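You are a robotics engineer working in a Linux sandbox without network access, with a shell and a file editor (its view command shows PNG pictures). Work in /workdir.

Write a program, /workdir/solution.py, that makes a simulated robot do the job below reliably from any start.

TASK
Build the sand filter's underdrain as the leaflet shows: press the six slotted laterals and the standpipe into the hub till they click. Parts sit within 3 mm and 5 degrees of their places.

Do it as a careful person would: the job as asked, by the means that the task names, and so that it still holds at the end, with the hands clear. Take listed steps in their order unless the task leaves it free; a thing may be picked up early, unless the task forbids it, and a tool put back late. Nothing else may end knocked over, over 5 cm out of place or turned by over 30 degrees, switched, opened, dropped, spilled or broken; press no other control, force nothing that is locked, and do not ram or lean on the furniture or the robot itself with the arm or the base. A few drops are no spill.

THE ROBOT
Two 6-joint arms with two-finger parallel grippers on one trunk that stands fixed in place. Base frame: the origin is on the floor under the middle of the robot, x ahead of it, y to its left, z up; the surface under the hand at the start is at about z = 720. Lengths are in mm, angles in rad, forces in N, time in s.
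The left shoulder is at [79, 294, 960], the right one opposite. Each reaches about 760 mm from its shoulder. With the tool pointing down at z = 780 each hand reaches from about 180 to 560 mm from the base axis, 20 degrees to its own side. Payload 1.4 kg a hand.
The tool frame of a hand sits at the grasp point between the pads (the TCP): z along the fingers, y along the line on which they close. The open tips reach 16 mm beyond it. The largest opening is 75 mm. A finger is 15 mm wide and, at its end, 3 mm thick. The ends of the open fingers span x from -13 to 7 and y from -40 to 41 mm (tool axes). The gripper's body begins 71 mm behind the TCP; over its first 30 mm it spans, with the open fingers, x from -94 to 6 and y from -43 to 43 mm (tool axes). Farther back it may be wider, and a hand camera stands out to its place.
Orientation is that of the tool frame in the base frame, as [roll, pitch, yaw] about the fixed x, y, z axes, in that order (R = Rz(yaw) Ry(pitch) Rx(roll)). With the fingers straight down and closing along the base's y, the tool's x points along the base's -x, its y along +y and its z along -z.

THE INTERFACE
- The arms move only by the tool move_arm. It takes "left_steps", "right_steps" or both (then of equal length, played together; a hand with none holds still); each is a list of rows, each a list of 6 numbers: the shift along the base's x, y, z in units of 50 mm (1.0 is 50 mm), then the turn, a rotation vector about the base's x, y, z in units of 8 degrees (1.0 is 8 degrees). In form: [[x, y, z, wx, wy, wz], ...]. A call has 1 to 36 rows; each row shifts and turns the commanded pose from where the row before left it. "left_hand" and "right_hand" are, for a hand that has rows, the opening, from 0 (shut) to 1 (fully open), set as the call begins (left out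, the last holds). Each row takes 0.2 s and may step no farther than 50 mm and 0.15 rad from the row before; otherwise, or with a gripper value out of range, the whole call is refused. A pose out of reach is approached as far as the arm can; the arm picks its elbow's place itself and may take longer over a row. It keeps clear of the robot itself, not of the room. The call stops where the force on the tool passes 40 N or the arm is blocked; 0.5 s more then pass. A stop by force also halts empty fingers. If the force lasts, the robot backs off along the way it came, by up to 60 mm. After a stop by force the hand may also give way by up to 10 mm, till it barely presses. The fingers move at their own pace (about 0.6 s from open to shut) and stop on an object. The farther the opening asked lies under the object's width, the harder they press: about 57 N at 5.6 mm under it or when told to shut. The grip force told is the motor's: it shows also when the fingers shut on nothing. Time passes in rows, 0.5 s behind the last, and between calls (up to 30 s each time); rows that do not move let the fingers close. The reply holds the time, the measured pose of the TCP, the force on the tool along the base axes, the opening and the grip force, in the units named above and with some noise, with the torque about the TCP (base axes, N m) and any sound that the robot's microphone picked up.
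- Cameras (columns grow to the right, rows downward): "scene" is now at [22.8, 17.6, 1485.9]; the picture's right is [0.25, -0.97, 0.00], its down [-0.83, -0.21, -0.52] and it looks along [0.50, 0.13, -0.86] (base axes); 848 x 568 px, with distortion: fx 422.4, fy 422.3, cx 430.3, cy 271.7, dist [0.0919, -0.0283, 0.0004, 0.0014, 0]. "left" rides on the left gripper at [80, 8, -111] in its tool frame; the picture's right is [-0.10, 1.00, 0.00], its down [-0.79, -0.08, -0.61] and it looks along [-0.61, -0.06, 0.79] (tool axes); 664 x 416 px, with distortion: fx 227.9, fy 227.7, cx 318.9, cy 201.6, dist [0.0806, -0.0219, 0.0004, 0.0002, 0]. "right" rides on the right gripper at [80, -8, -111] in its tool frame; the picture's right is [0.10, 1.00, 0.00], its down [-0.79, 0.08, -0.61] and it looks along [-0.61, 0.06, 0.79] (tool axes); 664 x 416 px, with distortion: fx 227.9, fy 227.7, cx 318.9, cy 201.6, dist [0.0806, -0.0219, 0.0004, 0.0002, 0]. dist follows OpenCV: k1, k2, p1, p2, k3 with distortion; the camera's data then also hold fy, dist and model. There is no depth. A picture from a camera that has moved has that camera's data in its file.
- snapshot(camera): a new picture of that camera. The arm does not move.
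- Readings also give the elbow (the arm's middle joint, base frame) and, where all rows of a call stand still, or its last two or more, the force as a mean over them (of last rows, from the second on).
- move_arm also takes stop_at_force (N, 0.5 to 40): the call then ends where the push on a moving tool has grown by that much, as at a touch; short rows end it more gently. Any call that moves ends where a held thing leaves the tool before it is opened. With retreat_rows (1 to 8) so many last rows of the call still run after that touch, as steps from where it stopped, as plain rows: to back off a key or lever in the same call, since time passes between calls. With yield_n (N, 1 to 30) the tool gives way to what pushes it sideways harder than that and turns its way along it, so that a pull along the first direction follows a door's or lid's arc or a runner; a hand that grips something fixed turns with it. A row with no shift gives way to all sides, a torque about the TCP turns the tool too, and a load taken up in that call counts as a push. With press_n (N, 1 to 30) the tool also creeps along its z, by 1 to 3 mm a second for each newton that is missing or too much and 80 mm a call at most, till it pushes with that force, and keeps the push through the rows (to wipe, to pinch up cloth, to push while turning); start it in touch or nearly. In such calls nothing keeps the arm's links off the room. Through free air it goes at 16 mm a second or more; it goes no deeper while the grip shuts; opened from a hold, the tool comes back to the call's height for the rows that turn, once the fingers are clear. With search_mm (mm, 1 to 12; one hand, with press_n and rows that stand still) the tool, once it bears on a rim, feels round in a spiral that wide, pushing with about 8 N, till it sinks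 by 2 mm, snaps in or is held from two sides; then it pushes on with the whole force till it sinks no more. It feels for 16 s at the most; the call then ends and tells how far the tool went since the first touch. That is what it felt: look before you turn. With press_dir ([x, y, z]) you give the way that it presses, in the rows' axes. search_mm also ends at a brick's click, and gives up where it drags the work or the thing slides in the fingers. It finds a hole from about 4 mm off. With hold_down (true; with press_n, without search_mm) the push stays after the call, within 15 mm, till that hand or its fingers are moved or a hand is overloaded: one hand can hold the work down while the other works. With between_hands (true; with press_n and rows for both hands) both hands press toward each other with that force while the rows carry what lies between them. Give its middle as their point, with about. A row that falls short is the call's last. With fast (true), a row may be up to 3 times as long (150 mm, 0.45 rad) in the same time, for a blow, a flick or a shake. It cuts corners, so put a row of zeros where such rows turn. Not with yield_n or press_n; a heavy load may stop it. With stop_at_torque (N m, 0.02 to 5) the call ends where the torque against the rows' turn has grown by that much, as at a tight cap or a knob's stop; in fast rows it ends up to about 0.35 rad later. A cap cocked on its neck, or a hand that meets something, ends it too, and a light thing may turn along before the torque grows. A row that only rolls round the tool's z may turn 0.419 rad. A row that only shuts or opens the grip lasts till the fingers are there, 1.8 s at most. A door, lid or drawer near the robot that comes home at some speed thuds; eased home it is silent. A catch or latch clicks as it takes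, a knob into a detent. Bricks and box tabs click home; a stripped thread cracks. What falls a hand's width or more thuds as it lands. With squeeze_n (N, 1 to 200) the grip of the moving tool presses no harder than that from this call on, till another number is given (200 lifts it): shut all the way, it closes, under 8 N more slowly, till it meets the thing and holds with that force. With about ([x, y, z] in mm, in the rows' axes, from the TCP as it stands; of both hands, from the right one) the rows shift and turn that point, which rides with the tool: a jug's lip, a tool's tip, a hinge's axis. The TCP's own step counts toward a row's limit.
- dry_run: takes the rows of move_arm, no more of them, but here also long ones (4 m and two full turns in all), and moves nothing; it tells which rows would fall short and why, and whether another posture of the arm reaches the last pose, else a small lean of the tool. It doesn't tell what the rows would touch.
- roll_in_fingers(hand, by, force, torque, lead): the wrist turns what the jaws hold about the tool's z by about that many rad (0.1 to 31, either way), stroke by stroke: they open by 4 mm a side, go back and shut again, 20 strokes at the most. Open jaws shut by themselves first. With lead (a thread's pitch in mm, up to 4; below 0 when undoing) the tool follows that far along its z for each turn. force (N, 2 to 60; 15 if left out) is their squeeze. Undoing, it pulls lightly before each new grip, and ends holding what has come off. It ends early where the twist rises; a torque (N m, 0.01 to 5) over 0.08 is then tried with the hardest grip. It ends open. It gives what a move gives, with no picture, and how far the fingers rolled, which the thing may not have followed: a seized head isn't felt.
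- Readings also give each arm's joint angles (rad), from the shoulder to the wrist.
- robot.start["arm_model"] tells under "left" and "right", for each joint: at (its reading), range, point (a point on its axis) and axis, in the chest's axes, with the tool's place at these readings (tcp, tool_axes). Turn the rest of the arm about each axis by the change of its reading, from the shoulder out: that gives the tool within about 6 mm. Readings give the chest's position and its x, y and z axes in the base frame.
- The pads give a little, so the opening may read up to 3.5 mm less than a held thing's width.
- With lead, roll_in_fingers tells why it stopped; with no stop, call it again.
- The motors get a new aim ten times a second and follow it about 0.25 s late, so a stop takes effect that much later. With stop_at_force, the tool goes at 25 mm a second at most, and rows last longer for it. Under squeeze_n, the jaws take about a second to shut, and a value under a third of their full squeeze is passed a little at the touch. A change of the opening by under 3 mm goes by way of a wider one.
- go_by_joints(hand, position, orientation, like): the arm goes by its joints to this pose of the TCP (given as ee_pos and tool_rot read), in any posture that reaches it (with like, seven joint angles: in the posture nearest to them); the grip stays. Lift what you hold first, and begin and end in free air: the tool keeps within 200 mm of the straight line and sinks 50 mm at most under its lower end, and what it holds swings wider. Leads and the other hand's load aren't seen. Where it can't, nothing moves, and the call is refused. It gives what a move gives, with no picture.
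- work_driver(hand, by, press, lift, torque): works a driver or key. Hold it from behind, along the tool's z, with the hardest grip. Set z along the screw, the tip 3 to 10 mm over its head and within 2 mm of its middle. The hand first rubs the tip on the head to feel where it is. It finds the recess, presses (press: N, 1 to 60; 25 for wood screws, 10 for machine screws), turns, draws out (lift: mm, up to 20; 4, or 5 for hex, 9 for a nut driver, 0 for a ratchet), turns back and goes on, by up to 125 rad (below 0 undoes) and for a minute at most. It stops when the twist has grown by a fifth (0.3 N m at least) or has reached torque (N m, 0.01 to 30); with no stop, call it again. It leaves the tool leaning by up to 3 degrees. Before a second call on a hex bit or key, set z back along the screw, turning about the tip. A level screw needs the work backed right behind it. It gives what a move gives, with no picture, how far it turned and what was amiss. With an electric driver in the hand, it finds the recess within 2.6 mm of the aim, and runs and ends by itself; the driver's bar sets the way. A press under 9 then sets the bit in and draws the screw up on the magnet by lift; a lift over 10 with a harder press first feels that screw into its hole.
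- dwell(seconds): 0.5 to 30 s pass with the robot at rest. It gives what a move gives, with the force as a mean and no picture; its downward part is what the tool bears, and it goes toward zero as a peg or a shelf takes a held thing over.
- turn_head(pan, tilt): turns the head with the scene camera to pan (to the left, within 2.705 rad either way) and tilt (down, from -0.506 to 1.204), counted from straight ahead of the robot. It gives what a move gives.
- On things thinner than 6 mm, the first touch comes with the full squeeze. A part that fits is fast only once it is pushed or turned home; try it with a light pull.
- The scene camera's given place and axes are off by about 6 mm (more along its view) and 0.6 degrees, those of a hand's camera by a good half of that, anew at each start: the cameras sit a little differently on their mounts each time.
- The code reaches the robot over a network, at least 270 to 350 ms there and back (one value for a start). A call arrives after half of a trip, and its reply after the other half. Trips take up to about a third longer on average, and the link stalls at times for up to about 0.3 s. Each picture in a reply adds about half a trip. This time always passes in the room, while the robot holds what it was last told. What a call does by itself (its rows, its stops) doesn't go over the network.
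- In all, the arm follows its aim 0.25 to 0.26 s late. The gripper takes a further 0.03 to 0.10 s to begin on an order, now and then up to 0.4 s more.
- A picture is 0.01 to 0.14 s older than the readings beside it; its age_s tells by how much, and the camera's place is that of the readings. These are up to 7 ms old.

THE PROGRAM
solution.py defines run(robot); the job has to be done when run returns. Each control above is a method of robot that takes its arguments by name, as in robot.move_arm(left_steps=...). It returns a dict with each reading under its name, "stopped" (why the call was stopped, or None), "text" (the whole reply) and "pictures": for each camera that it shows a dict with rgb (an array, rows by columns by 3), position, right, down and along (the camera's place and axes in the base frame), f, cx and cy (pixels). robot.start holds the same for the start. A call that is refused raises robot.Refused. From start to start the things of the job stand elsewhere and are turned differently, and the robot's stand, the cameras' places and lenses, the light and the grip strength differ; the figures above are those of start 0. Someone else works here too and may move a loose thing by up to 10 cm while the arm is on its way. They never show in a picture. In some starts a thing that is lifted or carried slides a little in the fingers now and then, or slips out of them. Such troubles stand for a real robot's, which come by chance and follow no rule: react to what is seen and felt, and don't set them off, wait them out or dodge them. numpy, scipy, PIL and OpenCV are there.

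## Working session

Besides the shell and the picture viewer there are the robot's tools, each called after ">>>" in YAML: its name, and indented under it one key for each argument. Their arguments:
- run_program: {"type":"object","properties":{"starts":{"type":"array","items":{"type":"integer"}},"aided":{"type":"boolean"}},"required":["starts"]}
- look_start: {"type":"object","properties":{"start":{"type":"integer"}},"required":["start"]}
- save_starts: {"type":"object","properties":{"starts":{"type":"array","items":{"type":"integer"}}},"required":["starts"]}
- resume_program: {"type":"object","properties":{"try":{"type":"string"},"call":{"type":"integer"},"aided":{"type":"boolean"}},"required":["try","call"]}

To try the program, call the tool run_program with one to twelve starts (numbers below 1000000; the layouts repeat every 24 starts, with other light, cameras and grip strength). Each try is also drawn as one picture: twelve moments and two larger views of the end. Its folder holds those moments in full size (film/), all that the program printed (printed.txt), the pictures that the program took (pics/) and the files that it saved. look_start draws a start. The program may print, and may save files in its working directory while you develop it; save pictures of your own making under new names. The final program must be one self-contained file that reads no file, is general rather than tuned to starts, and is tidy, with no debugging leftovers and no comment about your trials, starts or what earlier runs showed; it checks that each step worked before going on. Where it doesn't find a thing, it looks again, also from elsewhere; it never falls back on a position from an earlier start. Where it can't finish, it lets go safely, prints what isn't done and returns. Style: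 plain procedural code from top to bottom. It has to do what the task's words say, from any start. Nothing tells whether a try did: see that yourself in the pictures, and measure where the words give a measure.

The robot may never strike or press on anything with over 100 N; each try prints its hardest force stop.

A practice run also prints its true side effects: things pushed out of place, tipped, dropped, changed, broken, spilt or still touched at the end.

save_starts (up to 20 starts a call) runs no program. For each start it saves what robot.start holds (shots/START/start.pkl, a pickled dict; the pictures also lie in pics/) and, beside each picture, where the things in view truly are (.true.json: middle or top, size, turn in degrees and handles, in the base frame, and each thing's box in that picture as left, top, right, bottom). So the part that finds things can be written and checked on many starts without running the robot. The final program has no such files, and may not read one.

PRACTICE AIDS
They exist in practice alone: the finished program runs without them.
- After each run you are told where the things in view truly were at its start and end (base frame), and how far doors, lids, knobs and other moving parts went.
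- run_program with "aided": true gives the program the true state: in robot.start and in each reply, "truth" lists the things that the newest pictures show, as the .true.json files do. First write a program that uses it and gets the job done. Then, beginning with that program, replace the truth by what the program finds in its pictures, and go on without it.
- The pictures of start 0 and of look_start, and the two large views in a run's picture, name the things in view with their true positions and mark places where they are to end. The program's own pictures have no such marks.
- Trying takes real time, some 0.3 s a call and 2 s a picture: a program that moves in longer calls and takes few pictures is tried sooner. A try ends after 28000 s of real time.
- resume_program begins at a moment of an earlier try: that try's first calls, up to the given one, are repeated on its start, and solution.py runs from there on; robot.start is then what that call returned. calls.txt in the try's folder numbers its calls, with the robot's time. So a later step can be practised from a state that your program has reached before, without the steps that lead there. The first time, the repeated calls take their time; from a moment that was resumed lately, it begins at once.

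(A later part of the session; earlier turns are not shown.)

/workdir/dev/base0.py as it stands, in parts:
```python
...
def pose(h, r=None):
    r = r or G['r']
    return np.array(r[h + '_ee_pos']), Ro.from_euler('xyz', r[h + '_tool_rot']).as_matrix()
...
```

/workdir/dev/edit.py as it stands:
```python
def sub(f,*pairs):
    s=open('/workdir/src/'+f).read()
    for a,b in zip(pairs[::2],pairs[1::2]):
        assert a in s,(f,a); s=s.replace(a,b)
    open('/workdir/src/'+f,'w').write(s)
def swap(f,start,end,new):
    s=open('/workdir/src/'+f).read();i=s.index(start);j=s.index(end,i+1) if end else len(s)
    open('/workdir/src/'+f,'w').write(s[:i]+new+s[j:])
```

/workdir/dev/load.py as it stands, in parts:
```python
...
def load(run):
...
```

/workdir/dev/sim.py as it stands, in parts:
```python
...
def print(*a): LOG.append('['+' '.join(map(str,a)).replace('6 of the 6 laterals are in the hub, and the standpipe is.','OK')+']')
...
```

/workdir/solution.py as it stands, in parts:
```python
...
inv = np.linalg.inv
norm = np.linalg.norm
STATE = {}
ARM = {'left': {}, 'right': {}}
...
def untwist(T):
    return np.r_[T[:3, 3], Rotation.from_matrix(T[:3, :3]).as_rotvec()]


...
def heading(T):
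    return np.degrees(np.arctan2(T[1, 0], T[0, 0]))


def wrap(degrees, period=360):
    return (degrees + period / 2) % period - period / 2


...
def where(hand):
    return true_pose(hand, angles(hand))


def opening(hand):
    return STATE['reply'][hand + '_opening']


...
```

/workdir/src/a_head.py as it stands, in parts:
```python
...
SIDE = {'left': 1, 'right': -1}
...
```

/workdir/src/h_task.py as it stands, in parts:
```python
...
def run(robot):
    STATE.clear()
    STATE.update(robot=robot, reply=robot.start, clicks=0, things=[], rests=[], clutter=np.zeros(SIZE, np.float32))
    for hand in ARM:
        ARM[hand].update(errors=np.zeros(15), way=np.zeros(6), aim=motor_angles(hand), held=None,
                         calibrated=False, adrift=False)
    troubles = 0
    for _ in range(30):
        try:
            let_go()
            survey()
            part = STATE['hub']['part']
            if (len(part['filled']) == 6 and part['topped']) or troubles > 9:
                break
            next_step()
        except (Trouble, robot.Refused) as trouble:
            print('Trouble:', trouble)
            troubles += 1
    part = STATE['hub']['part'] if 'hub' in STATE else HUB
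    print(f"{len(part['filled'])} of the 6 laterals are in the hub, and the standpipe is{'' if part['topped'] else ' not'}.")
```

```bash
cd /workdir; cat > dev/hook.py <<'EOF'


# ================= DEV HOOK
import pickle as _pk, time as _tm, traceback as _tb
np.set_printoptions(precision=1, suppress=True, linewidth=200)
_L = dict(calls=[], looks=[], fits=[], truth=None, n=0)
_NAMES = {'filter hub': 'hub', 'slotted lateral': 'lateral', 'standpipe': 'standpipe'}
class _Proxy:
    def __init__(s, r): s._r = r; s.start = r.start; s.Refused = r.Refused
    def __getattr__(s, name):
        f = getattr(s._r, name)
        def g(**kw):
            r = f(**kw); _L['n'] += 1
            if r.get('truth') is not None: _L['truth'] = r['truth']
            _L['calls'].append((name, kw, {k: v for k, v in r.items() if k != 'pictures'}, {h: {k: v for k, v in ARM[h].items() if k != 'held'} for h in ARM}))
            if name == 'snapshot':
                _L['looks'].append(dict(n=_L['n'], cam=kw['camera'], pic=dict(r['pictures'][kw['camera']]), truth=r.get('truth'), r={k: v for k, v in STATE['reply'].items() if k != 'pictures'},
                                        arm={h: {k: v for k, v in ARM[h].items() if k != 'held'} for h in ARM}))
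            if r.get('heard'): _p('   heard', r['heard'])
            if r.get('stopped'): _p('   STOPPED', r['stopped'])
            return r
        return g
def _p(*a): print(f"[{_L['n']:3d} {STATE['reply'].get('t', 0):5.0f}]", *a)
def _things():
    t = _L['truth']
    return [] if t is None else (t['things'] if isinstance(t, dict) else t)
def _vs(name, pose):
    ts = [t for t in _things() if _NAMES.get(t['name']) == name]
    if not ts: return ''
    c = pose[:3, 3] + (29 * Z if name == 'hub' else 0)
    t = min(ts, key=lambda t: norm(c - t['centre']))
    dy = wrap(heading(pose) - t['yaw'], 60) if name == 'hub' else wrap(heading(pose) - t['yaw'] - 90, 360)
    return f"err {c - t['centre']} yaw {dy:.1f} ttilt {t['tilt']}"
def _ps(T): return f"{T[:3, 3]} h{heading(T):.0f} p{np.degrees(np.arcsin(T[2, 0])):.1f}"
def _wrap(name, before=None, after=None):
    f = globals()[name]
    def g(*a, **k):
        t0 = _tm.process_time()
        if before: before(*a, **k)
        r = f(*a, **k)
        if after: after(r, _tm.process_time() - t0, *a, **k)
        return r
    globals()[name] = g
def _polished(r, dt, views, part, guess, doubt, start=None):
    _L['q'] = r[1]; _L['fits'].append((_L['n'], part['name'], part.get('filled'), r[0], r[1], guess, [v['pose'] for v in views]))
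_wrap('polish', None, _polished)
_wrap('survey', None, lambda r, dt: _p(f'survey {dt:.1f}s', STATE['hub']['part']['filled'], STATE['hub']['part']['topped'], len(STATE['things']), 'hub', _ps(STATE['hub']['pose']), _vs('hub', STATE['hub']['pose'])))
_wrap('sight', None, lambda r, dt, v, t, *a: 'tool' in v and _p('  sight', t['part']['name'], f"q{_L['q']:.2f} moved {r[:3, 3] - t['pose'][:3, 3]}", _vs(t['part']['name'], r)))
_wrap('calibrate', lambda h: _p('calibrate', h), lambda r, dt, h: _p('  errors', ARM[h]['errors'] * np.repeat([1000, 1, 1000], [6, 6, 3])))
_wrap('pick', lambda h, t, s, g: _p('pick', h, t['part']['name'], _ps(t['pose']), 'spin', s, 'grip', untwist(g)[:3]), lambda r, dt, h, *a: _p('  opening', opening(h)))
_wrap('settle', lambda h, g, *a: _L.update(n0=_L['n'], e0=(where(h) - g)[:3, 3]), lambda r, dt, h, g, *a: _p('  settle', h, _L['n'] - _L['n0'], _L['e0'], '->', (where(h) - g)[:3, 3]))
_wrap('put_down', lambda h, g: _p('put_down', h, _ps(g)))
_wrap('sight_grip', lambda h: _L.update(g0=ARM[h]['grip']), lambda r, dt, h: _p('  grip', h, f"q{_L['q']:.2f}", untwist(_L['g0'] @ inv(ARM[h]['grip'])) * np.repeat([1, 57.3], 3), _vs('lateral', where(h) @ inv(ARM[h]['grip']))))
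def _seatinfo(seats): return ' '.join(f"{h} {untwist(inv(s) @ where(h) @ inv(ARM[h]['grip'])) * np.repeat([1, 57.3], 3)} F{STATE['reply'][h + '_wrist_force']}" for h, s in seats.items())
_wrap('press', lambda s, f: _p('press', _seatinfo(s)), lambda r, dt, s, f: _p('  pressed', STATE['clicks'], _seatinfo(s)))
_wrap('draw_back', None, lambda r, dt, s, w: _p(f'  draw_back {w} -> {r:.1f}'))
_wrap('sight_pipe', None, lambda r, dt, *a: _p('  sight_pipe hub', _vs('hub', r[0]), 'pipe', _vs('standpipe', r[1]), 'rel', r[1][:3, 3] + 99 * r[1][:3, 0] - r[0][:3, 3], 'axis', r[1][:3, 0] * 57.3, 'q', [round(f[4], 2) for f in _L['fits'][-3:]]))
_wrap('fit_pipe', lambda t, h, s, g, sw: _p('fit_pipe', h, s, sw))
_run = run
def run(robot):
    _L.update(calls=[], looks=[], fits=[], truth=robot.start.get('truth'), n=0)
    try:
        _run(_Proxy(robot))
    except Exception:
        print(_tb.format_exc())
    _p('END')
    _pk.dump(_L, open('log.pkl', 'wb'))
EOF
cat > build.sh <<'EOF'
#!/bin/bash
# build.sh [dev]
cd /workdir
python - "$@" <<'PY'
import sys,glob
s='\n\n\n'.join(open(f).read().strip('\n') for f in sorted(glob.glob('src/*.py')))+'\n'
for name in sys.argv[1:]: s+=open(f'dev/{name}.py').read()
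compile(s,'solution.py','exec'); open('solution.py','w').write(s); print(s.count('\n'),'lines')
PY
EOF
chmod +x build.sh; python - <<'EOF'
import sys; sys.path.insert(0,'dev')
from edit import *
sub('h_task.py',"held=None,\n                         calibrated","held=None, home=None,\n                         calibrated")
EOF
./build.sh hook
```

```text
1211 lines
```

>>> run_program:
  starts: [0]
  aided: true

```text
start 0: the program ran to its end; ended at 2525 s after 999 calls; force stops 0; side effects: drain arm1 on the floor; picture: runs/011_start0/film.png
truly, at the start (base frame, mm): filter hub middle [450.0, 59.0, 749.0], turned 86.0 degrees; slotted lateral middle [619.0, 493.0, 734.0], turned -97.0 degrees; slotted lateral middle [458.0, 424.0, 734.0], turned -104.0 degrees; slotted lateral middle [414.0, 254.0, 734.0], turned -105.0 degrees; slotted lateral middle [511.0, -34.0, 734.0], turned -86.0 degrees; slotted lateral middle [485.0, -143.0, 734.0], turned -94.0 degrees; slotted lateral middle [507.0, -233.0, 734.0], turned -109.0 degrees; standpipe middle [628.0, -153.0, 748.0], turned -3.0 degrees; pipe rest middle [630.0, -154.0, 727.0], turned -93.0 degrees
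truly, at the end (base frame, mm): filter hub middle [433.0, 37.0, 749.0], turned 90.0 degrees; slotted lateral middle [351.0, 84.0, 741.0], turned -120.0 degrees; slotted lateral middle [432.0, 132.0, 741.0], turned -180.0 degrees; slotted lateral middle [433.0, -57.0, 741.0], turned 0.0 degrees; slotted lateral middle [515.0, -9.0, 741.0], turned 60.0 degrees; slotted lateral middle [467.0, -210.0, 734.0], turned -90.0 degrees; standpipe middle [629.0, -153.0, 748.0], turned -3.0 degrees; pipe rest middle [630.0, -154.0, 727.0], turned -93.0 degrees; hinge pin middle [383.0, 776.0, 730.0], turned -90.0 degrees
.5] err [-16.1  -1.1  -0. ] yaw -0.4 ttilt 90
[884  2211]   settle right 2 [ 3.9 -3.   2. ] -> [-0.8  0.3  0.1]
[885  2213]   opening 23.8
[885  2213] put_down right [ 450. -210.  742.] h180 p-15.0
[900  2258] survey 19.9s (1, 2, 4, 5) False 3 hub [416.9  38.6 720. ] h30 p0.0 err [-16.1   1.6   0. ] yaw -0.1 ttilt 0
[900  2258] pick right lateral [ 450.3 -209.1  734. ] h-0 p0.0 spin 0 grip [0. 0. 8.]
[903  2271]   sight lateral q0.82 moved [ 1.  -2.4  0.1] err [-15.7  -0.6   0.1] yaw 0.0 ttilt 90
[906  2275]   sight lateral q0.83 moved [-0.4  0.1 -0.1] err [-16.1  -0.5  -0.1] yaw -0.0 ttilt 90
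[913  2288]   settle right 6 [ 2.2 -2.5  0.7] -> [-0.1 -1.3 -0.2]
[914  2290]   opening 23.8
[914  2290] put_down right [ 510. -210.  742.] h-120 p-15.0
[929  2336] survey 20.4s (1, 2, 4, 5) False 3 hub [417.3  38.7 720. ] h30 p0.0 err [-15.7   1.7   0. ] yaw -0.1 ttilt 0
[929  2336] pick right lateral [ 508.  -209.8  734. ] h60 p0.0 spin 0 grip [0. 0. 8.]
[932  2349]   sight lateral q0.81 moved [ 3.  -3.5  0.4] err [-15.   -1.3   0.4] yaw -0.3 ttilt 90
[935  2353]   sight lateral q0.82 moved [-0.4 -0.5 -0.5] err [-15.4  -1.8  -0. ] yaw -0.3 ttilt 90
[939  2362]   settle right 3 [ 3.  -2.1  0.8] -> [-0.8  0.7  0.1]
[940  2364]   opening 23.8
[940  2364] put_down right [ 450. -210.  742.] h180 p-15.0
[955  2409] survey 20.3s (1, 2, 4, 5) False 3 hub [417.5  38.7 720. ] h30 p0.0 err [-15.5   1.7   0. ] yaw -0.1 ttilt 0
[955  2409] pick right lateral [ 450.4 -209.7  734. ] h0 p0.0 spin 0 grip [0. 0. 8.]
[958  2422]   sight lateral q0.84 moved [ 0.6 -2.4  0.5] err [-16.   -0.1   0.5] yaw -0.0 ttilt 90
[961  2426]   sight lateral q0.84 moved [-0.2  0.3 -0.6] err [-16.2   0.2  -0. ] yaw -0.0 ttilt 90
[968  2440]   settle right 6 [ 3.5 -2.5  1.4] -> [-0.4 -0.1 -0.5]
[969  2442]   opening 23.8
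[969  2442] put_down right [ 510. -210.  742.] h-120 p-15.0
[984  2486] survey 18.5s (1, 2, 4, 5) False 3 hub [417.7  38.6 720. ] h30 p0.0 err [-15.3   1.6   0. ] yaw -0.1 ttilt 0
[984  2486] pick right lateral [ 509.8 -206.8  734. ] h60 p0.0 spin 0 grip [0. 0. 8.]
[987  2499]   sight lateral q0.81 moved [ 3.3 -3.7  0.4] err [-14.9  -1.5   0.4] yaw -0.1 ttilt 90
[990  2502]   sight lateral q0.81 moved [-0.6 -0.1 -0.4] err [-15.4  -1.6   0. ] yaw -0.2 ttilt 90
[994  2511]   settle right 3 [ 0.4 -2.6  0.8] -> [-0.6  0.1 -1. ]
[995  2513]   opening 23.8
[995  2513] put_down right [ 450. -210.  742.] h180 p-15.0
4 of the 6 laterals are in the hub, and the standpipe is not.
[999  2524] END
```

```bash
cd /workdir; ls runs/011_start0; cut -c1-220 runs/011_start0/printed.txt | head -150
```

```text
calls.txt
film
film.png
log.pkl
pics
printed.txt
solution.py
[  4    14] survey 4.3s () False 8 hub [437.3  60.6 720. ] h26 p0.0 err [-12.7   1.6   0. ] yaw -0.3 ttilt 0
[  4    14] calibrate left
[  7    27]   sight hub q0.67 moved [ 7.  -6.2  4.5] err [-5.7 -4.6  4.5] yaw 0.8 ttilt 0
[ 10    35]   sight hub q0.67 moved [-0.2 -7.1 -0.4] err [-13.   -5.5  -0.4] yaw -0.1 ttilt 0
[ 13    44]   sight hub q0.64 moved [-2.1  4.4  0.9] err [-14.9   5.9   0.9] yaw 0.1 ttilt 0
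[ 16    51]   sight hub q0.68 moved [-0.1  1.6 -0.4] err [-12.9   3.2  -0.4] yaw 0.3 ttilt 0
[ 19    59]   sight hub q0.65 moved [-0.2 -0.3  0.2] err [-12.9   1.3   0.2] yaw -0.2 ttilt 0
[ 22    66]   sight hub q0.69 moved [-0.1 -0.6  0.9] err [-12.8   0.9   0.9] yaw 0.2 ttilt 0
[ 22    66]   errors [-0.1 -3.5 15.5 12.4 11.6  9.  -4.6  3.4  0.3  3.7  1.8  6.6 -4.8  0.8 -0.7]
[ 24    74] survey 4.4s () False 8 hub [437.2  60.6 720. ] h26 p0.0 err [-12.8   1.6   0. ] yaw -0.3 ttilt 0
[ 24    74] pick left hub [437.2  60.6 720. ] h26 p0.0 spin 0 grip [ 0.  0. 56.]
[ 27    88]   sight hub q0.66 moved [ 0.8 -0.4  0.1] err [-12.    1.2   0.1] yaw 0.1 ttilt 0
[ 30    92]   sight hub q0.64 moved [-0.6 -0.1  0.3] err [-12.5   1.    0.3] yaw 0.2 ttilt 0
[ 33    98]   settle left 2 [0.5 0.9 2.3] -> [-0.3  0.8  1. ]
[ 34   100]   opening 46.5
[ 34   100] put_down left [400.  60. 776.] h-166 p-15.0
[ 40   117] survey 4.3s () False 8 hub [397.4  60.7 720. ] h13 p0.0 err [-14.6   1.7   0. ] yaw -0.6 ttilt 0
[ 40   117] calibrate right
[ 43   130]   sight hub q0.71 moved [12.4  6.4  5. ] err [-2.2  8.   5. ] yaw 2.6 ttilt 0
[ 46   139]   sight hub q0.71 moved [ 3.6 -2.5 -0.9] err [-11.   -0.8  -0.9] yaw 0.3 ttilt 0
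[ 50   151]   sight hub q0.66 moved [ 0.3 -1.   0.5] err [-14.2   0.7   0.5] yaw -0.4 ttilt 0
[ 53   161]   sight hub q0.69 moved [-1.2  0.3 -0.4] err [-15.8   2.   -0.4] yaw -0.6 ttilt 0
[ 56   169]   sight hub q0.67 moved [ 0.1 -1.1 -1. ] err [-14.5   0.6  -1. ] yaw -0.1 ttilt 0
[ 59   175]   sight hub q0.71 moved [ 0.2 -0.1 -0.5] err [-14.4   1.5  -0.5] yaw -0.6 ttilt 0
[ 59   175]   errors [  7.1   3.7   4.    6.8  32.8  49.5 -11.9   0.2   1.5   0.2  -3.7  -0.2  -9.   -3.   -1.8]
[ 61   184] survey 4.3s () False 8 hub [397.5  60.7 720. ] h13 p0.0 err [-14.5   1.7   0. ] yaw -0.6 ttilt 0
[ 61   184] pick left lateral [400.  255.7 734. ] h-16 p0.0 spin 0 grip [-12.   0.   8.]
[ 64   196]   sight lateral q0.75 moved [-1.4  1.5  1. ] err [-15.4   3.2   1. ] yaw -0.2 ttilt 90
[ 67   200]   sight lateral q0.78 moved [ 0.2  0.4 -0.4] err [-15.2   3.6   0.6] yaw -0.1 ttilt 90
[ 72   210]   settle left 4 [1.1 0.8 0.6] -> [0.5 0.6 0.4]
[ 73   212]   opening 23.8
[ 74   219] pick right lateral [494.5 -32.3 734. ] h4 p0.0 spin 0 grip [-12.   0.   8.]
[ 77   227]   sight lateral q0.77 moved [ 0.4 -0.8  1. ] err [-16.    0.8   1. ] yaw -0.3 ttilt 90
[ 80   231]   sight lateral q0.82 moved [ 0.1 -0.3 -0.6] err [-16.    0.6   0.4] yaw -0.3 ttilt 90
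[ 84   239]   settle right 3 [-0.6  1.5  3.3] -> [ 0.3  1.1 -0.7]
[ 85   241]   opening 23.8
[ 89   251]   sight hub q0.66 moved [ 0.6  0.5 -0.6] err [-13.9   2.2  -0.6] yaw -0.5 ttilt 0
[ 92   256]   sight hub q0.68 moved [-0.6  0.5 -0. ] err [-15.1   2.2  -0. ] yaw -0.4 ttilt 0
[ 95   261]   grip left q0.78 [-0.4  0.1  0.5 -0.  -0.  -0.1] err [-12.6   3.4   0.5] yaw -0.5 ttilt 90
[103   276]   settle left 7 [-0.8 -1.3 -1.3] -> [-1.2  0.6 -1.2]
[106   279]   grip right q0.78 [-0.4  0.4  0.9  0.  -0.  -0.2] err [-15.4  -0.    0.7] yaw -0.6 ttilt 89
[114   294]   settle right 7 [-1.3 -2.2  0.2] -> [-1.5 -0.7 -1.4]
[114   294] press left [-22.5  -0.6  -0.8  -0.2   0.   -0.1] F[-1.7, -0.1, -0.4] right [-24.1   1.2  -1.5   0.2   0.3   0. ] F[-0.4, 0.4, 0.1]
[118   301]    heard snap
[120   305]   pressed 1 left [-9.3 -2.6 -1.5 -0.4  1.8  0.6] F[4.6, 2.7, -2.0] right [-8.5  1.   2.5  0.7  2.2 -0.8] F[-3.7, -6.4, 5.4]
[121   307]   draw_back 14 -> 27.3
[122   310]   draw_back 30 -> 60.8
Trouble: the pair of laterals did not click home
[133   341] survey 4.4s (4,) False 7 hub [383.3  17.7 720. ] h13 p0.0 err [-13.7   1.7   0. ] yaw 0.2 ttilt 0
[133   341] pick left hub [383.3  17.7 720. ] h13 p0.0 spin 0 grip [ 0.  0. 56.]
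[136   355]   sight hub q0.67 moved [ 0.9 -1.2  0.8] err [-12.8   0.5   0.8] yaw 0.5 ttilt 0
[139   359]   sight hub q0.63 moved [-0.9 -0.1  0.1] err [-13.7   0.4   0.9] yaw 0.6 ttilt 0
[144   370]   settle left 4 [3.2 1.2 0.7] -> [-0.9 -0.1 -0.8]
[145   372]   opening 46.5
[145   372] put_down left [400.  60. 776.] h-166 p-15.0
[151   388] survey 4.3s (1, 4) False 6 hub [398.7  62.5 720. ] h13 p0.0 err [-14.3   1.5   0. ] yaw -0.6 ttilt 0
[151   388] pick left lateral [446.9 426.4 734. ] h-15 p0.0 spin 0 grip [-12.   0.   8.]
[154   398]   sight lateral q0.81 moved [-3.4  1.6  1.1] err [-14.5   4.    1.1] yaw -0.3 ttilt 90
[157   402]   sight lateral q0.79 moved [ 0.  -0.2  0.1] err [-14.4   3.8   1.2] yaw -0.2 ttilt 90
[161   410]   settle left 3 [2.7 1.6 1.8] -> [-0.3  0.5  0.9]
[162   413]   opening 23.8
[163   417] pick right lateral [ 467.9 -140.9  734. ] h-4 p0.0 spin 0 grip [-12.   0.   8.]
[166   424]   sight lateral q0.82 moved [ 1.  -1.7  0.6] err [-16.1   0.4   0.6] yaw 0.1 ttilt 90
[170   429]   sight lateral q0.83 moved [-0.2 -0.1 -0.7] err [-16.4   0.3  -0.1] yaw 0.0 ttilt 90
[178   444]   settle right 7 [1.  0.6 1.5] -> [-1.7  0.7 -2.5]
[179   446]   opening 24.0
[184   460]   sight hub q0.55 moved [0.9 0.3 0.7] err [-13.5   1.8   0.7] yaw -0.4 ttilt 0
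[187   466]   sight hub q0.59 moved [-0.4 -3.3  1. ] err [-14.7  -1.8   1. ] yaw 0.2 ttilt 0
[190   472]   grip left q0.73 [ 0.9 -0.1 -0.1  0.  -0.1 -0.3] err [-15.4   3.5   1.7] yaw -0.5 ttilt 89
[195   481]   settle left 4 [-0.4  1.3 -2.1] -> [-0.6 -0.1 -0.4]
[198   486]   grip right q0.73 [ 1.5  0.4  2.6 -0.  -0.4 -0.3] err [-13.9  -0.8  -0.1] yaw -0.1 ttilt 89
[206   502]   settle right 7 [-2.1 -0.3 -7.3] -> [1.7 1.6 0.3]
[206   502] press left [-23.4  -0.6  -0.4  -0.1   0.1  -0. ] F[-1.1, 0.7, -0.9] right [-23.   -2.4   0.3  -0.3  -0.   -0. ] F[5.0, 3.5, -0.7]
[212   513]   pressed 0 left [-15.2  -0.5  -4.   -0.2   3.7   0.3] F[-4.3, 4.1, 4.5] right [-15.1   2.6  -4.9   0.    1.8  -1. ] F[4.9, -1.4, -2.1]
[213   515]   draw_back 30 -> 62.2
[215   517]    heard thud
Trouble: the pair of laterals did not click home
[223   544] survey 5.4s (1, 4, 5) False 5 hub [399.   60.8 720. ] h13 p0.0 err [-15.    0.8   0. ] yaw -0.4 ttilt 0
[223   544] pick left lateral [608.9 494.9 734. ] h-8 p0.0 spin 0 grip [-12.   0.   8.]
[226   557]   sight lateral q0.77 moved [-2.7  1.3  2.5] err [-12.8   3.2   2.5] yaw -0.5 ttilt 90
[230   562]   sight lateral q0.80 moved [ 0.2  0.3 -0.2] err [-12.6   3.5   2.3] yaw -0.4 ttilt 90
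[238   577]   settle left 7 [1.1 1.8 4.6] -> [-2.   1.  -2.1]
[239   579]   opening 23.8
[240   587] pick right lateral [462.6  -8.4 741. ] h133 p0.0 spin 0 grip [-12.   0.   8.]
[244   598]   sight lateral q0.43 moved [ 2.3 -2.3 -4.9] err [-42.1  29.3   2.1] yaw 0.3 ttilt 90
[247   602]   sight lateral q0.44 moved [ 0.8 -0.5  0.3] err [-41.4  28.8   2.4] yaw 0.3 ttilt 90
[255   618]   settle right 7 [1.1 0.3 3.2] -> [-1.2 -0.9 -0.2]
Trouble: the right hand has not got the lateral
[256   620] put_down left [594.5 498.1 744.3] h173 p-24.8
[266   653] survey 4.9s (1, 4) False 6 hub [400.4  61.6 720. ] h13 p0.0 err [-13.6   1.6   0. ] yaw 0.0 ttilt 0
[266   653] pick right lateral [493.4 -40.4 734. ] h134 p0.0 spin 0 grip [0. 0. 8.]
[270   670]   sight lateral q0.80 moved [-0.9 -1.2  1.2] err [-14.5  -0.6   1.2] yaw -0.2 ttilt 90
[273   674]   sight lateral q0.82 moved [-0.1  0.1 -0.8] err [-14.5  -0.5   0.4] yaw -0.1 ttilt 90
[281   689]   settle right 7 [0.9 0.6 2.5] -> [-0.7  0.1 -0.2]
[282   691]   opening 23.8
[282   691] put_down right [ 450. -150.  742.] h180 p-0.0
[291   718] survey 4.8s (1, 4) False 6 hub [400.2  61.5 720. ] h13 p0.0 err [-13.8   1.5   0. ] yaw 0.0 ttilt 0
[291   718] pick left lateral [612.9 496.4 734. ] h-8 p0.0 spin 0 grip [-12.   0.   8.]
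[294   730]   sight lateral q0.77 moved [-3.1  1.6  2.7] err [-13.3   3.9   2.7] yaw -0.6 ttilt 90
[297   733]   sight lateral q0.75 moved [ 0.2  0.2 -0.3] err [-13.    4.1   2.4] yaw -0.6 ttilt 90
[302   744]   settle left 4 [0.9 1.2 5.6] -> [-0.9  0.9 -0.4]
[303   746]   opening 23.8
[304   753] pick right lateral [ 453.1 -146.8  734. ] h-0 p0.0 spin 0 grip [-12.   0.   8.]
[307   760]   sight lateral q0.82 moved [-0.6 -1.7  0.7] err [-16.5  -0.5   0.7] yaw -0.3 ttilt 90
[310   764]   sight lateral q0.84 moved [-0.2 -0.  -0.6] err [-16.7  -0.5   0.1] yaw -0.4 ttilt 90
[318   779]   settle right 7 [1.2 2.5 2.1] -> [-1.3  0.1 -1.5]
[319   781]   opening 23.8
[324   795]   sight hub q0.55 moved [0.1 0.7 0.7] err [-13.7   2.1   0.7] yaw 0.4 ttilt 0
[327   802]   sight hub q0.60 moved [-0.9 -3.2  1.3] err [-14.7  -1.7   1.3] yaw 0.9 ttilt 0
[330   807]   grip left q0.75 [ 2.3 -0.2  1.   0.  -0.2 -0.5] err [-15.4   2.7   1.7] yaw -0.1 ttilt 89
[338   822]   settle left 7 [-1.1 -0.1 -1.1] -> [-0.3 -0.4  0.2]
[341   827]   grip right q0.75 [ 0.8  0.4  1.2  0.  -0.3 -0.2] err [-13.7  -1.6  -0.3] yaw -0.4 ttilt 90
[348   841]   settle right 6 [-2.2 -1.  -7.3] -> [-0.1 -0.9  0.2]
[348   841] press left [-23.3  -0.7  -0.    0.   -0.2  -0.1] F[-0.5, -0.3, 0.6] right [-23.6   0.7   0.2   0.1   0.1  -0.1] F[2.1, 0.9, -0.2]
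[352   847]    heard snap
[354   852]   pressed 1 left [-2.  -0.8 -0.5  0.2  1.2 -0. ] F[-2.9, 2.4, 5.7] right [-13.    2.6  -3.8  -0.2   2.1  -0.8] F[3.9, -1.3, -1.7]
[355   854]   draw_back 14 -> 29.5
[356   856]   draw_back 30 -> 63.5
Trouble: the pair of laterals did not click home
[374   911] survey 18.7s (2, 4) False 5 hub [367.3  95.6 720. ] h13 p0.0 err [-14.7   1.6   0. ] yaw 0.1 ttilt 0
[374   911] pick left hub [367.3  95.6 720. ] h13 p0.0 spin 0 grip [ 0.  0. 56.]
[377   925]   sight hub q0.69 moved [ 1.  -0.6  0.4] err [-13.7   1.    0.4] yaw 0.1 ttilt 0
[380   929]   sight hub q0.68 moved [ 0.1 -0.1 -0.4] err [-13.6   0.9   0. ] yaw 0.4 ttilt 0
[383   936]   settle left 2 [-0.4  0.2 -1.2] -> [-0.6  0.5 -0.6]
[384   938]   opening 46.5
[384   938] put_down left [400.  60. 776.] h174 p-15.0
[397   977] survey 19.5s (1, 3) False 5 hub [398.4  60.5 720. ] h54 p0.0 err [-13.6   1.5   0. ] yaw -0.1 ttilt 0
[397   977] pick right lateral [498.5 -53.8 734. ] h127 p0.0 spin -5 grip [-12.   0.   8.]
[401   993]   sight lateral q0.82 moved [-0.8 -0.8  0.8] err [-14.3  -0.6   0.8] yaw -0.2 ttilt 90
[404   997]   sight lateral q0.81 moved [-0.7  0.1 -0.4] err [-15.   -0.5   0.4] yaw -0.2 ttilt 90
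[409  1007]   settle right 4 [ 1.7 -0.1  2.7] -> [ 0.6 -1.   0.9]
[410  1009]   opening 23.8
[411  1012] pick left lateral [360.3 146.4 741. ] h-66 p0.0 spin 0 grip [-12.   0.   8.]
[414  1019]   sight lateral q0.73 moved [-1.3  1.7  1.1] err [-14.1   3.1   1.1] yaw 0.2 ttilt 90
[417  1023]   sight lateral q0.76 moved [-0.3  0.2 -0.1] err [-14.3   3.3   1. ] yaw 0.2 ttilt 90
[419  1028]   settle left 1 [ 1.4 -1.1  0.5] -> [ 0.1 -0.   0. ]
[420  1030]   opening 23.8
[423  1034]   sight hub q0.71 moved [-1.5 -3.5  1.1] err [-15.1  -2.    1.1] yaw -0.2 ttilt 0
[426  1040]   grip right q0.71 [ 0.4  0.3 -0.2  0.  -0.1 -0.4] err [-14.8  -1.    0.3] yaw 0.1 ttilt 90
[434  1055]   settle right 7 [3.  2.7 2.5] -> [3.8 1.8 3.7]
[434  1055] press left [ 0.3 -0.5 -0.3  0.1 -0.1 -0.5] F[-0.5, 0.7, 0.7] right [-22.9  -4.3   3.7  -0.7   0.   -0. ] F[-0.2, -0.1, 0.0]
[435  1055]    heard snap
[440  1066]   pressed 1 left [ 3.   1.  -0.4  0.   0.2  0. ] F[-3.0, 3.4, 1.5] right [-1.4 -2.4  0.  -0.2  0.3 -0.2] F[-3.7, -4.9, 0.6]
[441  1068]   draw_back 14 -> 5.8
[460  1122] survey 17.9s (2, 4, 5) False 4 hub [401.3  58.6 720. ] h-6 p0.0 err [-13.7   1.6   0. ] yaw -0.7 ttilt 0
[460  1122] pick left hub [401.3  58.6 720. ] h-6 p0.0 spin 0 grip [ 0.  0. 56.]
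[463  1136]   sight hub q0.70 moved [ 1.  -0.6  0.9] err [-12.7   1.    0.9] yaw -0.5 ttilt 0
[466  1140]   sight hub q0.69 moved [ 0.1 -0.8 -0.4] err [-12.7   0.2   0.5] yaw -0.5 ttilt 0
[473  1154]   settle left 6 [ 1.6 -2.3  2. ] -> [-0.5 -1.2 -0.6]
[474  1156]   opening 46.5
```

View /workdir/runs/011_start0/film.png

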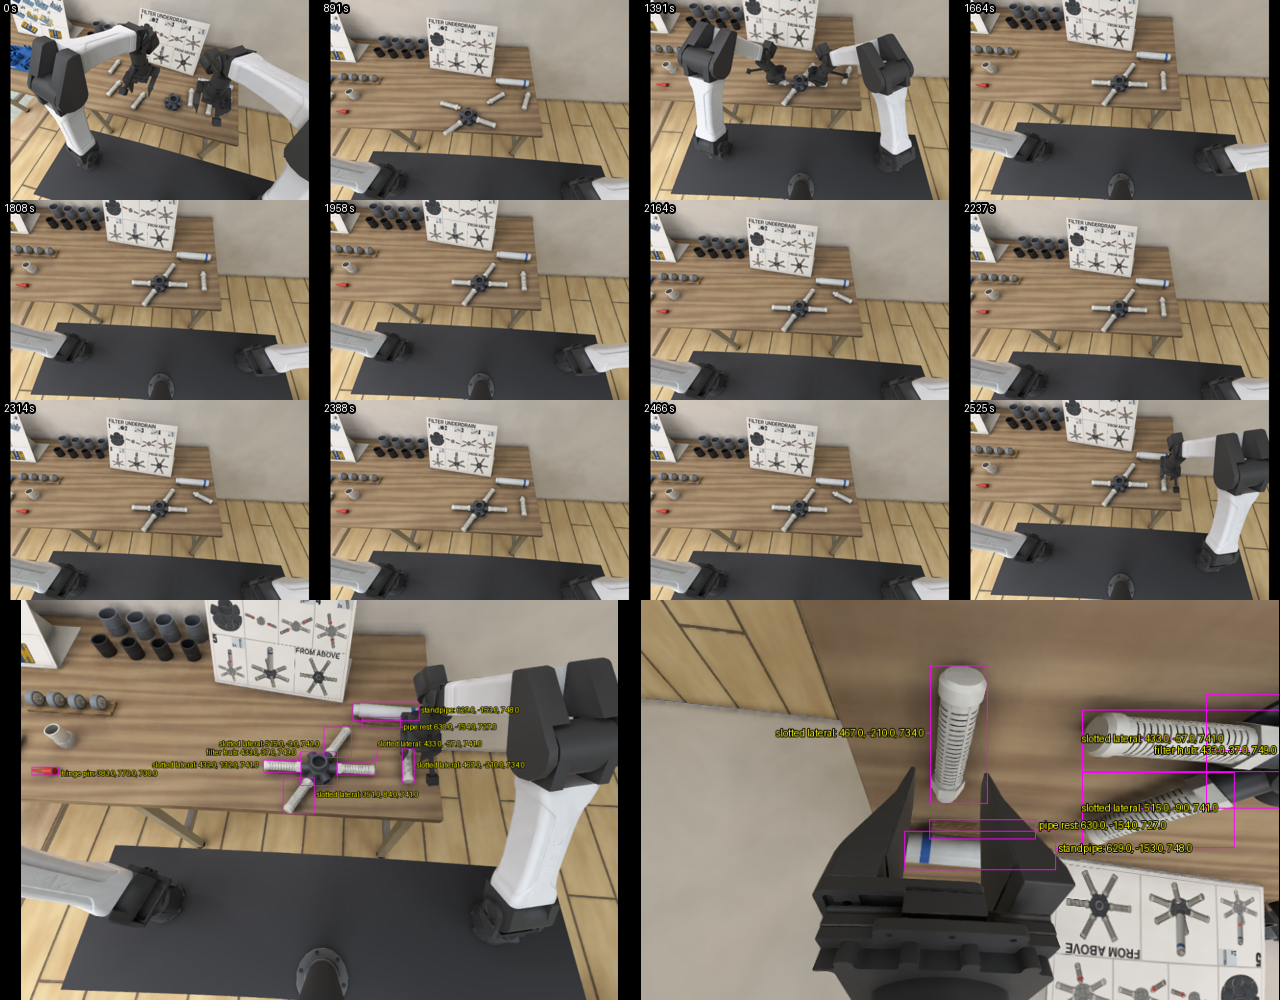

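```bash
cd /workdir/dev; cat > a1.py <<'EOF'
exec(open('lib.py').read())
L=pickle.load(open(f'../runs/{sys.argv[1]}/log.pkl','rb'))
np.set_printoptions(precision=1,suppress=True,linewidth=200)
def ma(r,h):
    j,s=r[h+'_joint angles'],-SIDE[h]; return np.array([s*j[0],j[1],j[3],j[4],s*(j[5]-np.pi/2),s*j[6]])
a,b=map(int,sys.argv[2:4]);last={}
for n,(name,kw,r,arm) in enumerate(L['calls'],1):
    if 'left_ee_pos' not in r: continue
    for h in ARM:
        q=ma(r,h);aim=arm[h]['aim']
        if a<=n<=b and h+'_steps' in kw:
            print(n,h[0],len(kw[h+'_steps']),'aim-q',((aim-q)*1e3).round().astype(int),'dq',((q-last[h][0])*1e3).round().astype(int),'daim',((aim-last[h][1])*1e3).round().astype(int),'way',arm[h]['way'].astype(int),'F',r[h+'_wrist_force'],r.get('heard') or '')
        last[h]=q,aim
EOF
python a1.py 011_start0 93 123; echo; python a1.py 011_start0 188 214
```

```text
93 l 10 aim-q [  9  28   4 -12  14  14] dq [  77  415 -403   28    2   76] daim [  94  467 -411   30   -4  107] way [ 1  1  1 -1  1  1] F [-0.1, -0.6, 2.3] 
94 l 1 aim-q [  7  28   4 -10  14  14] dq [ 2  0  0 -2  0  0] daim [0 0 0 0 0 0] way [ 1  1  1 -1  1  1] F [0.4, -0.2, 1.6] 
96 l 6 aim-q [ -5 -29  13 -11  15 -17] dq [-58  -3  12 -33   1 -54] daim [-70 -59  21 -34   2 -84] way [-1 -1  1 -1  1 -1] F [4.9, -0.3, -2.2] 
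97 l 4 aim-q [ 3 -3 -4 -2  0 -3] dq [ 5  1  0  7 -1 -1] daim [ 13  27 -17  17 -16  13] way [ 1 -1 -1  1  1 -1] F [-1.6, 0.0, -1.0] 
98 l 4 aim-q [-3 -3 -1  0  0 -3] dq [ 6  0 -3 -2  0  0] daim [0 0 0 0 0 0] way [ 1 -1 -1  1  1 -1] F [2.2, -1.6, -1.1] 
99 l 4 aim-q [-4 -3 -1 -2  0 -3] dq [-4  0  0  2  0  0] daim [-5  0  0  0  0  0] way [-1 -1 -1  1  1 -1] F [0.9, 0.5, -0.2] 
100 l 4 aim-q [-1 -2 -1 -2  0  3] dq [-3 -1  0  0  0 -6] daim [0 0 0 0 0 0] way [-1 -1 -1  1  1 -1] F [1.0, 0.5, -0.3] 
101 l 4 aim-q [-1 -3 -1 -2  0  4] dq [0 1 0 0 0 2] daim [0 0 0 0 0 3] way [-1 -1 -1  1  1  1] F [0.3, 0.0, -0.5] 
102 l 4 aim-q [-1 -3 -1 -2  0  0] dq [0 0 0 0 0 4] daim [0 0 0 0 0 0] way [-1 -1 -1  1  1  1] F [-1.9, 0.7, -0.5] 
103 l 4 aim-q [-1 -3 -1 -2  0  0] dq [0 0 0 0 0 0] daim [0 0 0 0 0 0] way [-1 -1 -1  1  1  1] F [-1.5, 0.6, 1.0] 
104 r 9 aim-q [ -6  24   5 -18 -12 -10] dq [-273  225  -49 -104 -112 -255] daim [-281  237  -34 -103 -131 -280] way [-1  1  1 -1 -1 -1] F [0.5, 0.5, 2.1] 
105 r 1 aim-q [ -6  23   5 -16 -12 -10] dq [ 0  1  0 -2  0  0] daim [0 0 0 0 0 0] way [-1  1  1 -1 -1 -1] F [0.3, 0.0, 2.6] 
107 r 7 aim-q [ 10  23 -22   6  13  13] dq [ 39  41 -82  33  17  34] daim [  55   41 -108   56   42   57] way [ 1  1 -1  1  1  1] F [-4.3, -3.1, 2.2] 
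108 r 4 aim-q [  4   3  -2 -10  -1   0] dq [-2  0  0  0 -1  0] daim [ -8 -20  20 -17 -15 -13] way [ 1  1 -1 -1  1  1] F [-0.2, -0.9, 0.4] 
109 r 4 aim-q [-1  3 -2  9 -1  0] dq [  5   0   0 -19   0   0] daim [0 0 0 0 0 0] way [ 1  1 -1 -1  1  1] F [-0.1, 0.2, -0.3] 
110 r 4 aim-q [  2  -2  -2 -10  -1   0] dq [-3  5  0 19  0  0] daim [0 0 0 1 0 0] way [ 1  1 -1  1  1  1] F [-1.7, -1.8, -0.2] 
111 r 4 aim-q [-1 -3 -2 -1 -1  0] dq [ 3 -2  0 -9  0  0] daim [ 0 -3  0 -1  0  0] way [ 1 -1 -1 -1  1  1] F [1.2, 1.0, -0.8] 
112 r 4 aim-q [ 1 -3 -2 -1 -1  0] dq [-2  0  0  0  0  0] daim [0 0 0 0 0 0] way [ 1 -1 -1 -1  1  1] F [-0.4, -0.8, -1.1] 
113 r 4 aim-q [ 1 -3 -2 -1 -1  0] dq [0 0 0 0 0 0] daim [0 0 0 0 0 0] way [ 1 -1 -1 -1  1  1] F [-0.2, -0.3, -0.7] 
114 r 4 aim-q [-1 -3 -2 -1 -1  0] dq [2 0 0 0 0 0] daim [0 0 0 0 0 0] way [ 1 -1 -1 -1  1  1] F [-0.4, 0.4, 0.1] 
115 l 12 aim-q [-34 -28  11 -24  46 -20] dq [-35 -10  23 -30 -30 -65] daim [-71 -36  32 -52  16 -85] way [-1 -1  1 -1  1 -1] F [7.0, 4.7, -1.0] 
115 r 12 aim-q [ 21  40 -24 -58  -3  15] dq [ 25  31 -94 107  31  36] daim [  47   73 -116   50   28   51] way [ 1  1 -1  1  1  1] F [-4.4, -7.8, 7.5] 
116 l 3 aim-q [-45 -26  11 -20  94 -18] dq [-4 -2  0 -2 -2 -2] daim [-15   0   0   2  46   0] way [-1 -1  1 -1  1 -1] F [7.6, 6.6, -0.8] 
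116 r 3 aim-q [  29   33  -34 -110  -30   10] dq [ 1  0 -2  0  0  5] daim [  9  -6 -12 -52 -27   0] way [ 1  1 -1  1  1  1] F [-6.2, -10.1, 7.4] 
117 l 3 aim-q [-57 -26   9 -19 141 -18] dq [-3  0  2  0  0  0] daim [-15   0   0   1  46   0] way [-1 -1  1 -1  1 -1] F [6.8, 9.8, -1.5] 
117 r 3 aim-q [  37   27  -46 -158  -55   10] dq [ 0  0 -1 -4 -2  0] daim [  9  -6 -12 -52 -27   0] way [ 1  1 -1  1  1  1] F [-6.4, -13.4, 7.4] 
118 l 3 aim-q [-62 -24   9 -15 178 -18] dq [-10  -2   0  -3   9  -1] daim [-15   0   0   1  46   0] way [-1 -1  1 -1  1 -1] F [8.3, 10.7, -2.3] snap
118 r 3 aim-q [  39   17  -54 -188  -79   12] dq [  7   4  -4 -22  -3  -1] daim [  9  -6 -12 -52 -27   0] way [ 1  1 -1  1  1  1] F [-6.6, -14.1, 5.2] snap
119 l 3 aim-q [-72 -24   9 -15 207 -17] dq [ 0  0  0 -2  2  0] daim [-10   0   0  -2  31   0] way [-1 -1  1 -1  1 -1] F [7.9, 11.5, -2.3] 
119 r 3 aim-q [  43   11  -60 -223  -95   11] dq [ 2  2 -2  0  0  0] daim [  6  -4  -8 -35 -17   0] way [ 1  1 -1  1  1  1] F [-7.8, -15.9, 4.4] 
120 l 3 aim-q [-22 -24   9 -19  46 -18] dq [ 5  0  0  2 -9  1] daim [  54    0    0   -2 -170    0] way [-1 -1  1 -1  1 -1] F [4.6, 2.7, -2.0] 
120 r 3 aim-q [ 13  33 -17 -39  -1  10] dq [-2  1  2  7  3  1] daim [-32  23  45 191  97   0] way [ 1  1 -1  1  1  1] F [-3.7, -6.4, 5.4] 
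121 l 5 aim-q [  1  25 -22  15  14  12] dq [47  2 -6 21  2 42] daim [ 71  51 -36  55 -30  72] way [ 1  1 -1  1  1  1] F [-3.9, 1.1, 1.6] 
121 r 5 aim-q [-12 -30  10   4  -9 -18] dq [-24 -29  61 -41 -14 -20] daim [-49 -91  88   2 -22 -48] way [-1 -1  1 -1 -1 -1] F [4.2, 3.7, -2.9] 
122 l 9 aim-q [  3  22 -20   5 -14   8] dq [ 80  12 -29  57  -6  87] daim [ 82   9 -28  47 -34  83] way [ 1  1 -1  1 -1  1] F [-5.9, 0.0, 0.9] 
122 r 9 aim-q [-10 -32  20 -17 -13 -12] dq [-51 -54 105 -36 -19 -53] daim [-49 -56 115 -57 -23 -47] way [-1 -1  1 -1 -1 -1] F [4.3, 3.4, -3.5] 
123 l 4 aim-q [  3  23 -20   6 -16   9] dq [ 0 -1  0 -1  2 -1] daim [0 0 0 0 0 0] way [ 1  1 -1  1 -1  1] F [0.4, -0.2, -1.1] 

188 l 10 aim-q [  4  10   5 -10  13  14] dq [ 366  192  135 -286  154  317] daim [ 376  192  159 -287  185  346] way [ 1  1  1 -1  1  1] F [0.0, -0.2, 3.3] 
189 l 1 aim-q [ 4 10  5 -8 13 14] dq [ 0  0  0 -2  0  0] daim [0 0 0 0 0 0] way [ 1  1  1 -1  1  1] F [-0.2, -1.7, 2.6] 
191 l 7 aim-q [-10  11 -16  13 -13 -18] dq [-31  41 -89  42 -18 -24] daim [ -45   41 -110   63  -44  -56] way [-1  1 -1  1 -1 -1] F [-2.8, 3.3, 2.2] 
192 l 4 aim-q [-4 -8 -1  0  0 -5] dq [ 2 -4  5 -4  2  0] daim [  8 -23  21 -17  15  13] way [-1 -1  1 -1 -1 -1] F [1.9, -0.3, -0.4] 
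193 l 4 aim-q [-6 -1 -1  0  0 -5] dq [ 2 -7  0  0  0  0] daim [0 0 0 0 0 0] way [-1 -1  1 -1 -1 -1] F [-0.1, -1.8, -0.3] 
194 l 4 aim-q [-4 -1 -1  0 -2 -2] dq [-2  0  0  0  2 -3] daim [0 0 0 0 0 0] way [-1 -1  1 -1 -1 -1] F [-0.5, -1.3, -0.3] 
195 l 4 aim-q [ 1 -1 -1  0  0 -2] dq [-5  0  0  0 -2  0] daim [0 0 0 0 0 0] way [-1 -1  1 -1 -1 -1] F [0.6, -0.5, -0.5] 
196 r 16 aim-q [ -8  31  -2  -5   6 -13] dq [ -33  553 -831  290   16  -47] daim [ -47  615 -847  299   39  -69] way [-1  1  1 -1  1 -1] F [1.1, 1.2, 1.3] 
197 r 1 aim-q [ -8  31  -2  -1   6 -13] dq [ 0  0  0 -4  0  0] daim [0 0 0 0 0 0] way [-1  1  1 -1  1 -1] F [0.6, 1.5, 1.5] 
199 r 6 aim-q [  6 -48  29 -20 -17  11] dq [ 42 -12  63 -43  -2  35] daim [ 56 -91  94 -62 -26  59] way [ 1 -1  1 -1 -1  1] F [11.0, 5.2, -3.1] 
200 r 4 aim-q [ -2 -17   6   2  -3  -3] dq [-5 -4  7 -6  0 -2] daim [-13  27 -16  16  15 -16] way [-1 -1  1 -1 -1 -1] F [9.3, 5.8, -1.3] 
201 r 4 aim-q [ -2  -5 -13   0  -3  -3] dq [  0 -12  19   2   0   0] daim [0 0 0 0 0 0] way [-1 -1  1 -1 -1 -1] F [-3.5, -2.5, -0.6] 
202 r 4 aim-q [ 0 -3 -2  3  1 -3] dq [ -2  -2 -12  -3  -4   0] daim [ 0  0 -1  0  0  0] way [-1 -1 -1 -1 -1 -1] F [7.0, 3.3, -0.3] 
203 r 4 aim-q [  0  11 -21   3   1  -1] dq [  0 -14  19   0   0  -2] daim [0 0 0 1 0 0] way [-1 -1 -1  1 -1 -1] F [-3.1, -1.3, -0.9] 
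204 r 4 aim-q [ -2  14 -19   3   1  -1] dq [ 2  0 -2  0  0  0] daim [0 3 0 0 0 0] way [-1  1 -1  1 -1 -1] F [0.7, 1.4, 0.4] 
205 r 4 aim-q [  0  14 -11  -2   1  -1] dq [-2  0 -8  5  0  0] daim [0 0 0 0 0 0] way [-1  1 -1  1 -1 -1] F [-0.8, -0.9, 0.5] 
206 r 4 aim-q [ 0 -6 14 -2  1 -1] dq [  0  20 -25   0   0   0] daim [0 0 0 0 0 0] way [-1  1 -1  1 -1 -1] F [5.0, 3.5, -0.7] 
207 l 12 aim-q [-18  25 -34 -33  -8 -24] dq [-16  54 -89  89 -18 -14] daim [ -35   80 -122   55  -26  -38] way [-1  1 -1  1 -1 -1] F [-5.8, 5.9, 5.7] 
207 r 12 aim-q [ 30 -31   8   3 -41  20] dq [ 28 -48 114 -79  25  44] daim [ 59 -73 108 -74 -17  65] way [ 1 -1  1 -1 -1  1] F [11.3, 2.9, -1.2] 
208 l 3 aim-q [ -17   16  -43 -105   12  -17] dq [-4  2 -7  9 -7 -7] daim [ -3  -8 -16 -62  13   0] way [-1  1 -1  1 -1 -1] F [-7.0, 7.5, 5.7] 
208 r 3 aim-q [ 48 -29   7  14 -85  18] dq [ 1 -1  3  2 -2  2] daim [ 19   2   2  13 -46   0] way [ 1 -1  1 -1 -1  1] F [13.3, -0.1, -1.7] 
209 l 3 aim-q [ -20    8  -59 -166   26  -19] dq [ 0  0  0 -2 -1  2] daim [ -3  -8 -16 -63  13   0] way [-1  1 -1  1 -1 -1] F [-9.9, 9.7, 6.2] 
209 r 3 aim-q [  63  -27    7   28 -131   18] dq [4 0 2 0 0 0] daim [ 19   2   2  13 -46   0] way [ 1 -1  1 -1 -1  1] F [15.3, -0.9, -1.3] 
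210 l 3 aim-q [ -24    0  -74 -226   38  -19] dq [ 0  0 -2 -2  0  0] daim [ -3  -8 -16 -63  13   0] way [-1  1 -1  1 -1 -1] F [-12.3, 11.6, 6.3] 
210 r 3 aim-q [  79  -23   10   40 -175   18] dq [ 2 -2  0  0 -2  0] daim [ 19   2   2  13 -46   0] way [ 1 -1  1 -1 -1  1] F [13.4, -5.3, -2.7] 
211 l 3 aim-q [ -26   -5  -82 -267   47  -19] dq [ 0  0 -2 -1  0  0] daim [ -2  -5 -11 -42   9   0] way [-1  1 -1  1 -1 -1] F [-12.7, 12.2, 6.6] 
211 r 3 aim-q [  91  -22   11   49 -204   17] dq [ 1  0  0  0 -2  1] daim [ 13   1   1   8 -31   0] way [ 1 -1  1 -1 -1  1] F [10.7, -8.1, -2.4] 
212 l 4 aim-q [-13  23 -25 -47   0 -19] dq [-1  0  2 10  0  0] daim [ 11  28  60 229 -47   1] way [-1  1 -1  1 -1 -1] F [-4.3, 4.1, 4.5] 
212 r 4 aim-q [ 29 -26   0   6 -46  18] dq [-7 -2  3 -5 11 -1] daim [-69  -6  -8 -48 169   0] way [ 1 -1  1 -1 -1  1] F [4.9, -1.4, -2.1] 
213 l 9 aim-q [  3 -20   7 -16  11   8] dq [ 45 -79 131 -49  17  40] daim [  61 -122  162  -17   28   67] way [ 1 -1  1 -1  1  1] F [3.1, -2.9, -3.4] 
213 r 9 aim-q [-11  30 -27  12   9 -19] dq [ -59   51 -113   77   10  -55] daim [ -99  108 -139   83   65  -92] way [-1  1 -1  1  1 -1] F [-10.8, -4.1, 1.1] 
214 l 4 aim-q [  1 -19   0  -4   9   8] dq [  2  -1   7 -12   2   0] daim [0 0 0 0 0 0] way [ 1 -1  1 -1  1  1] F [2.4, -2.7, -2.5] 
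```

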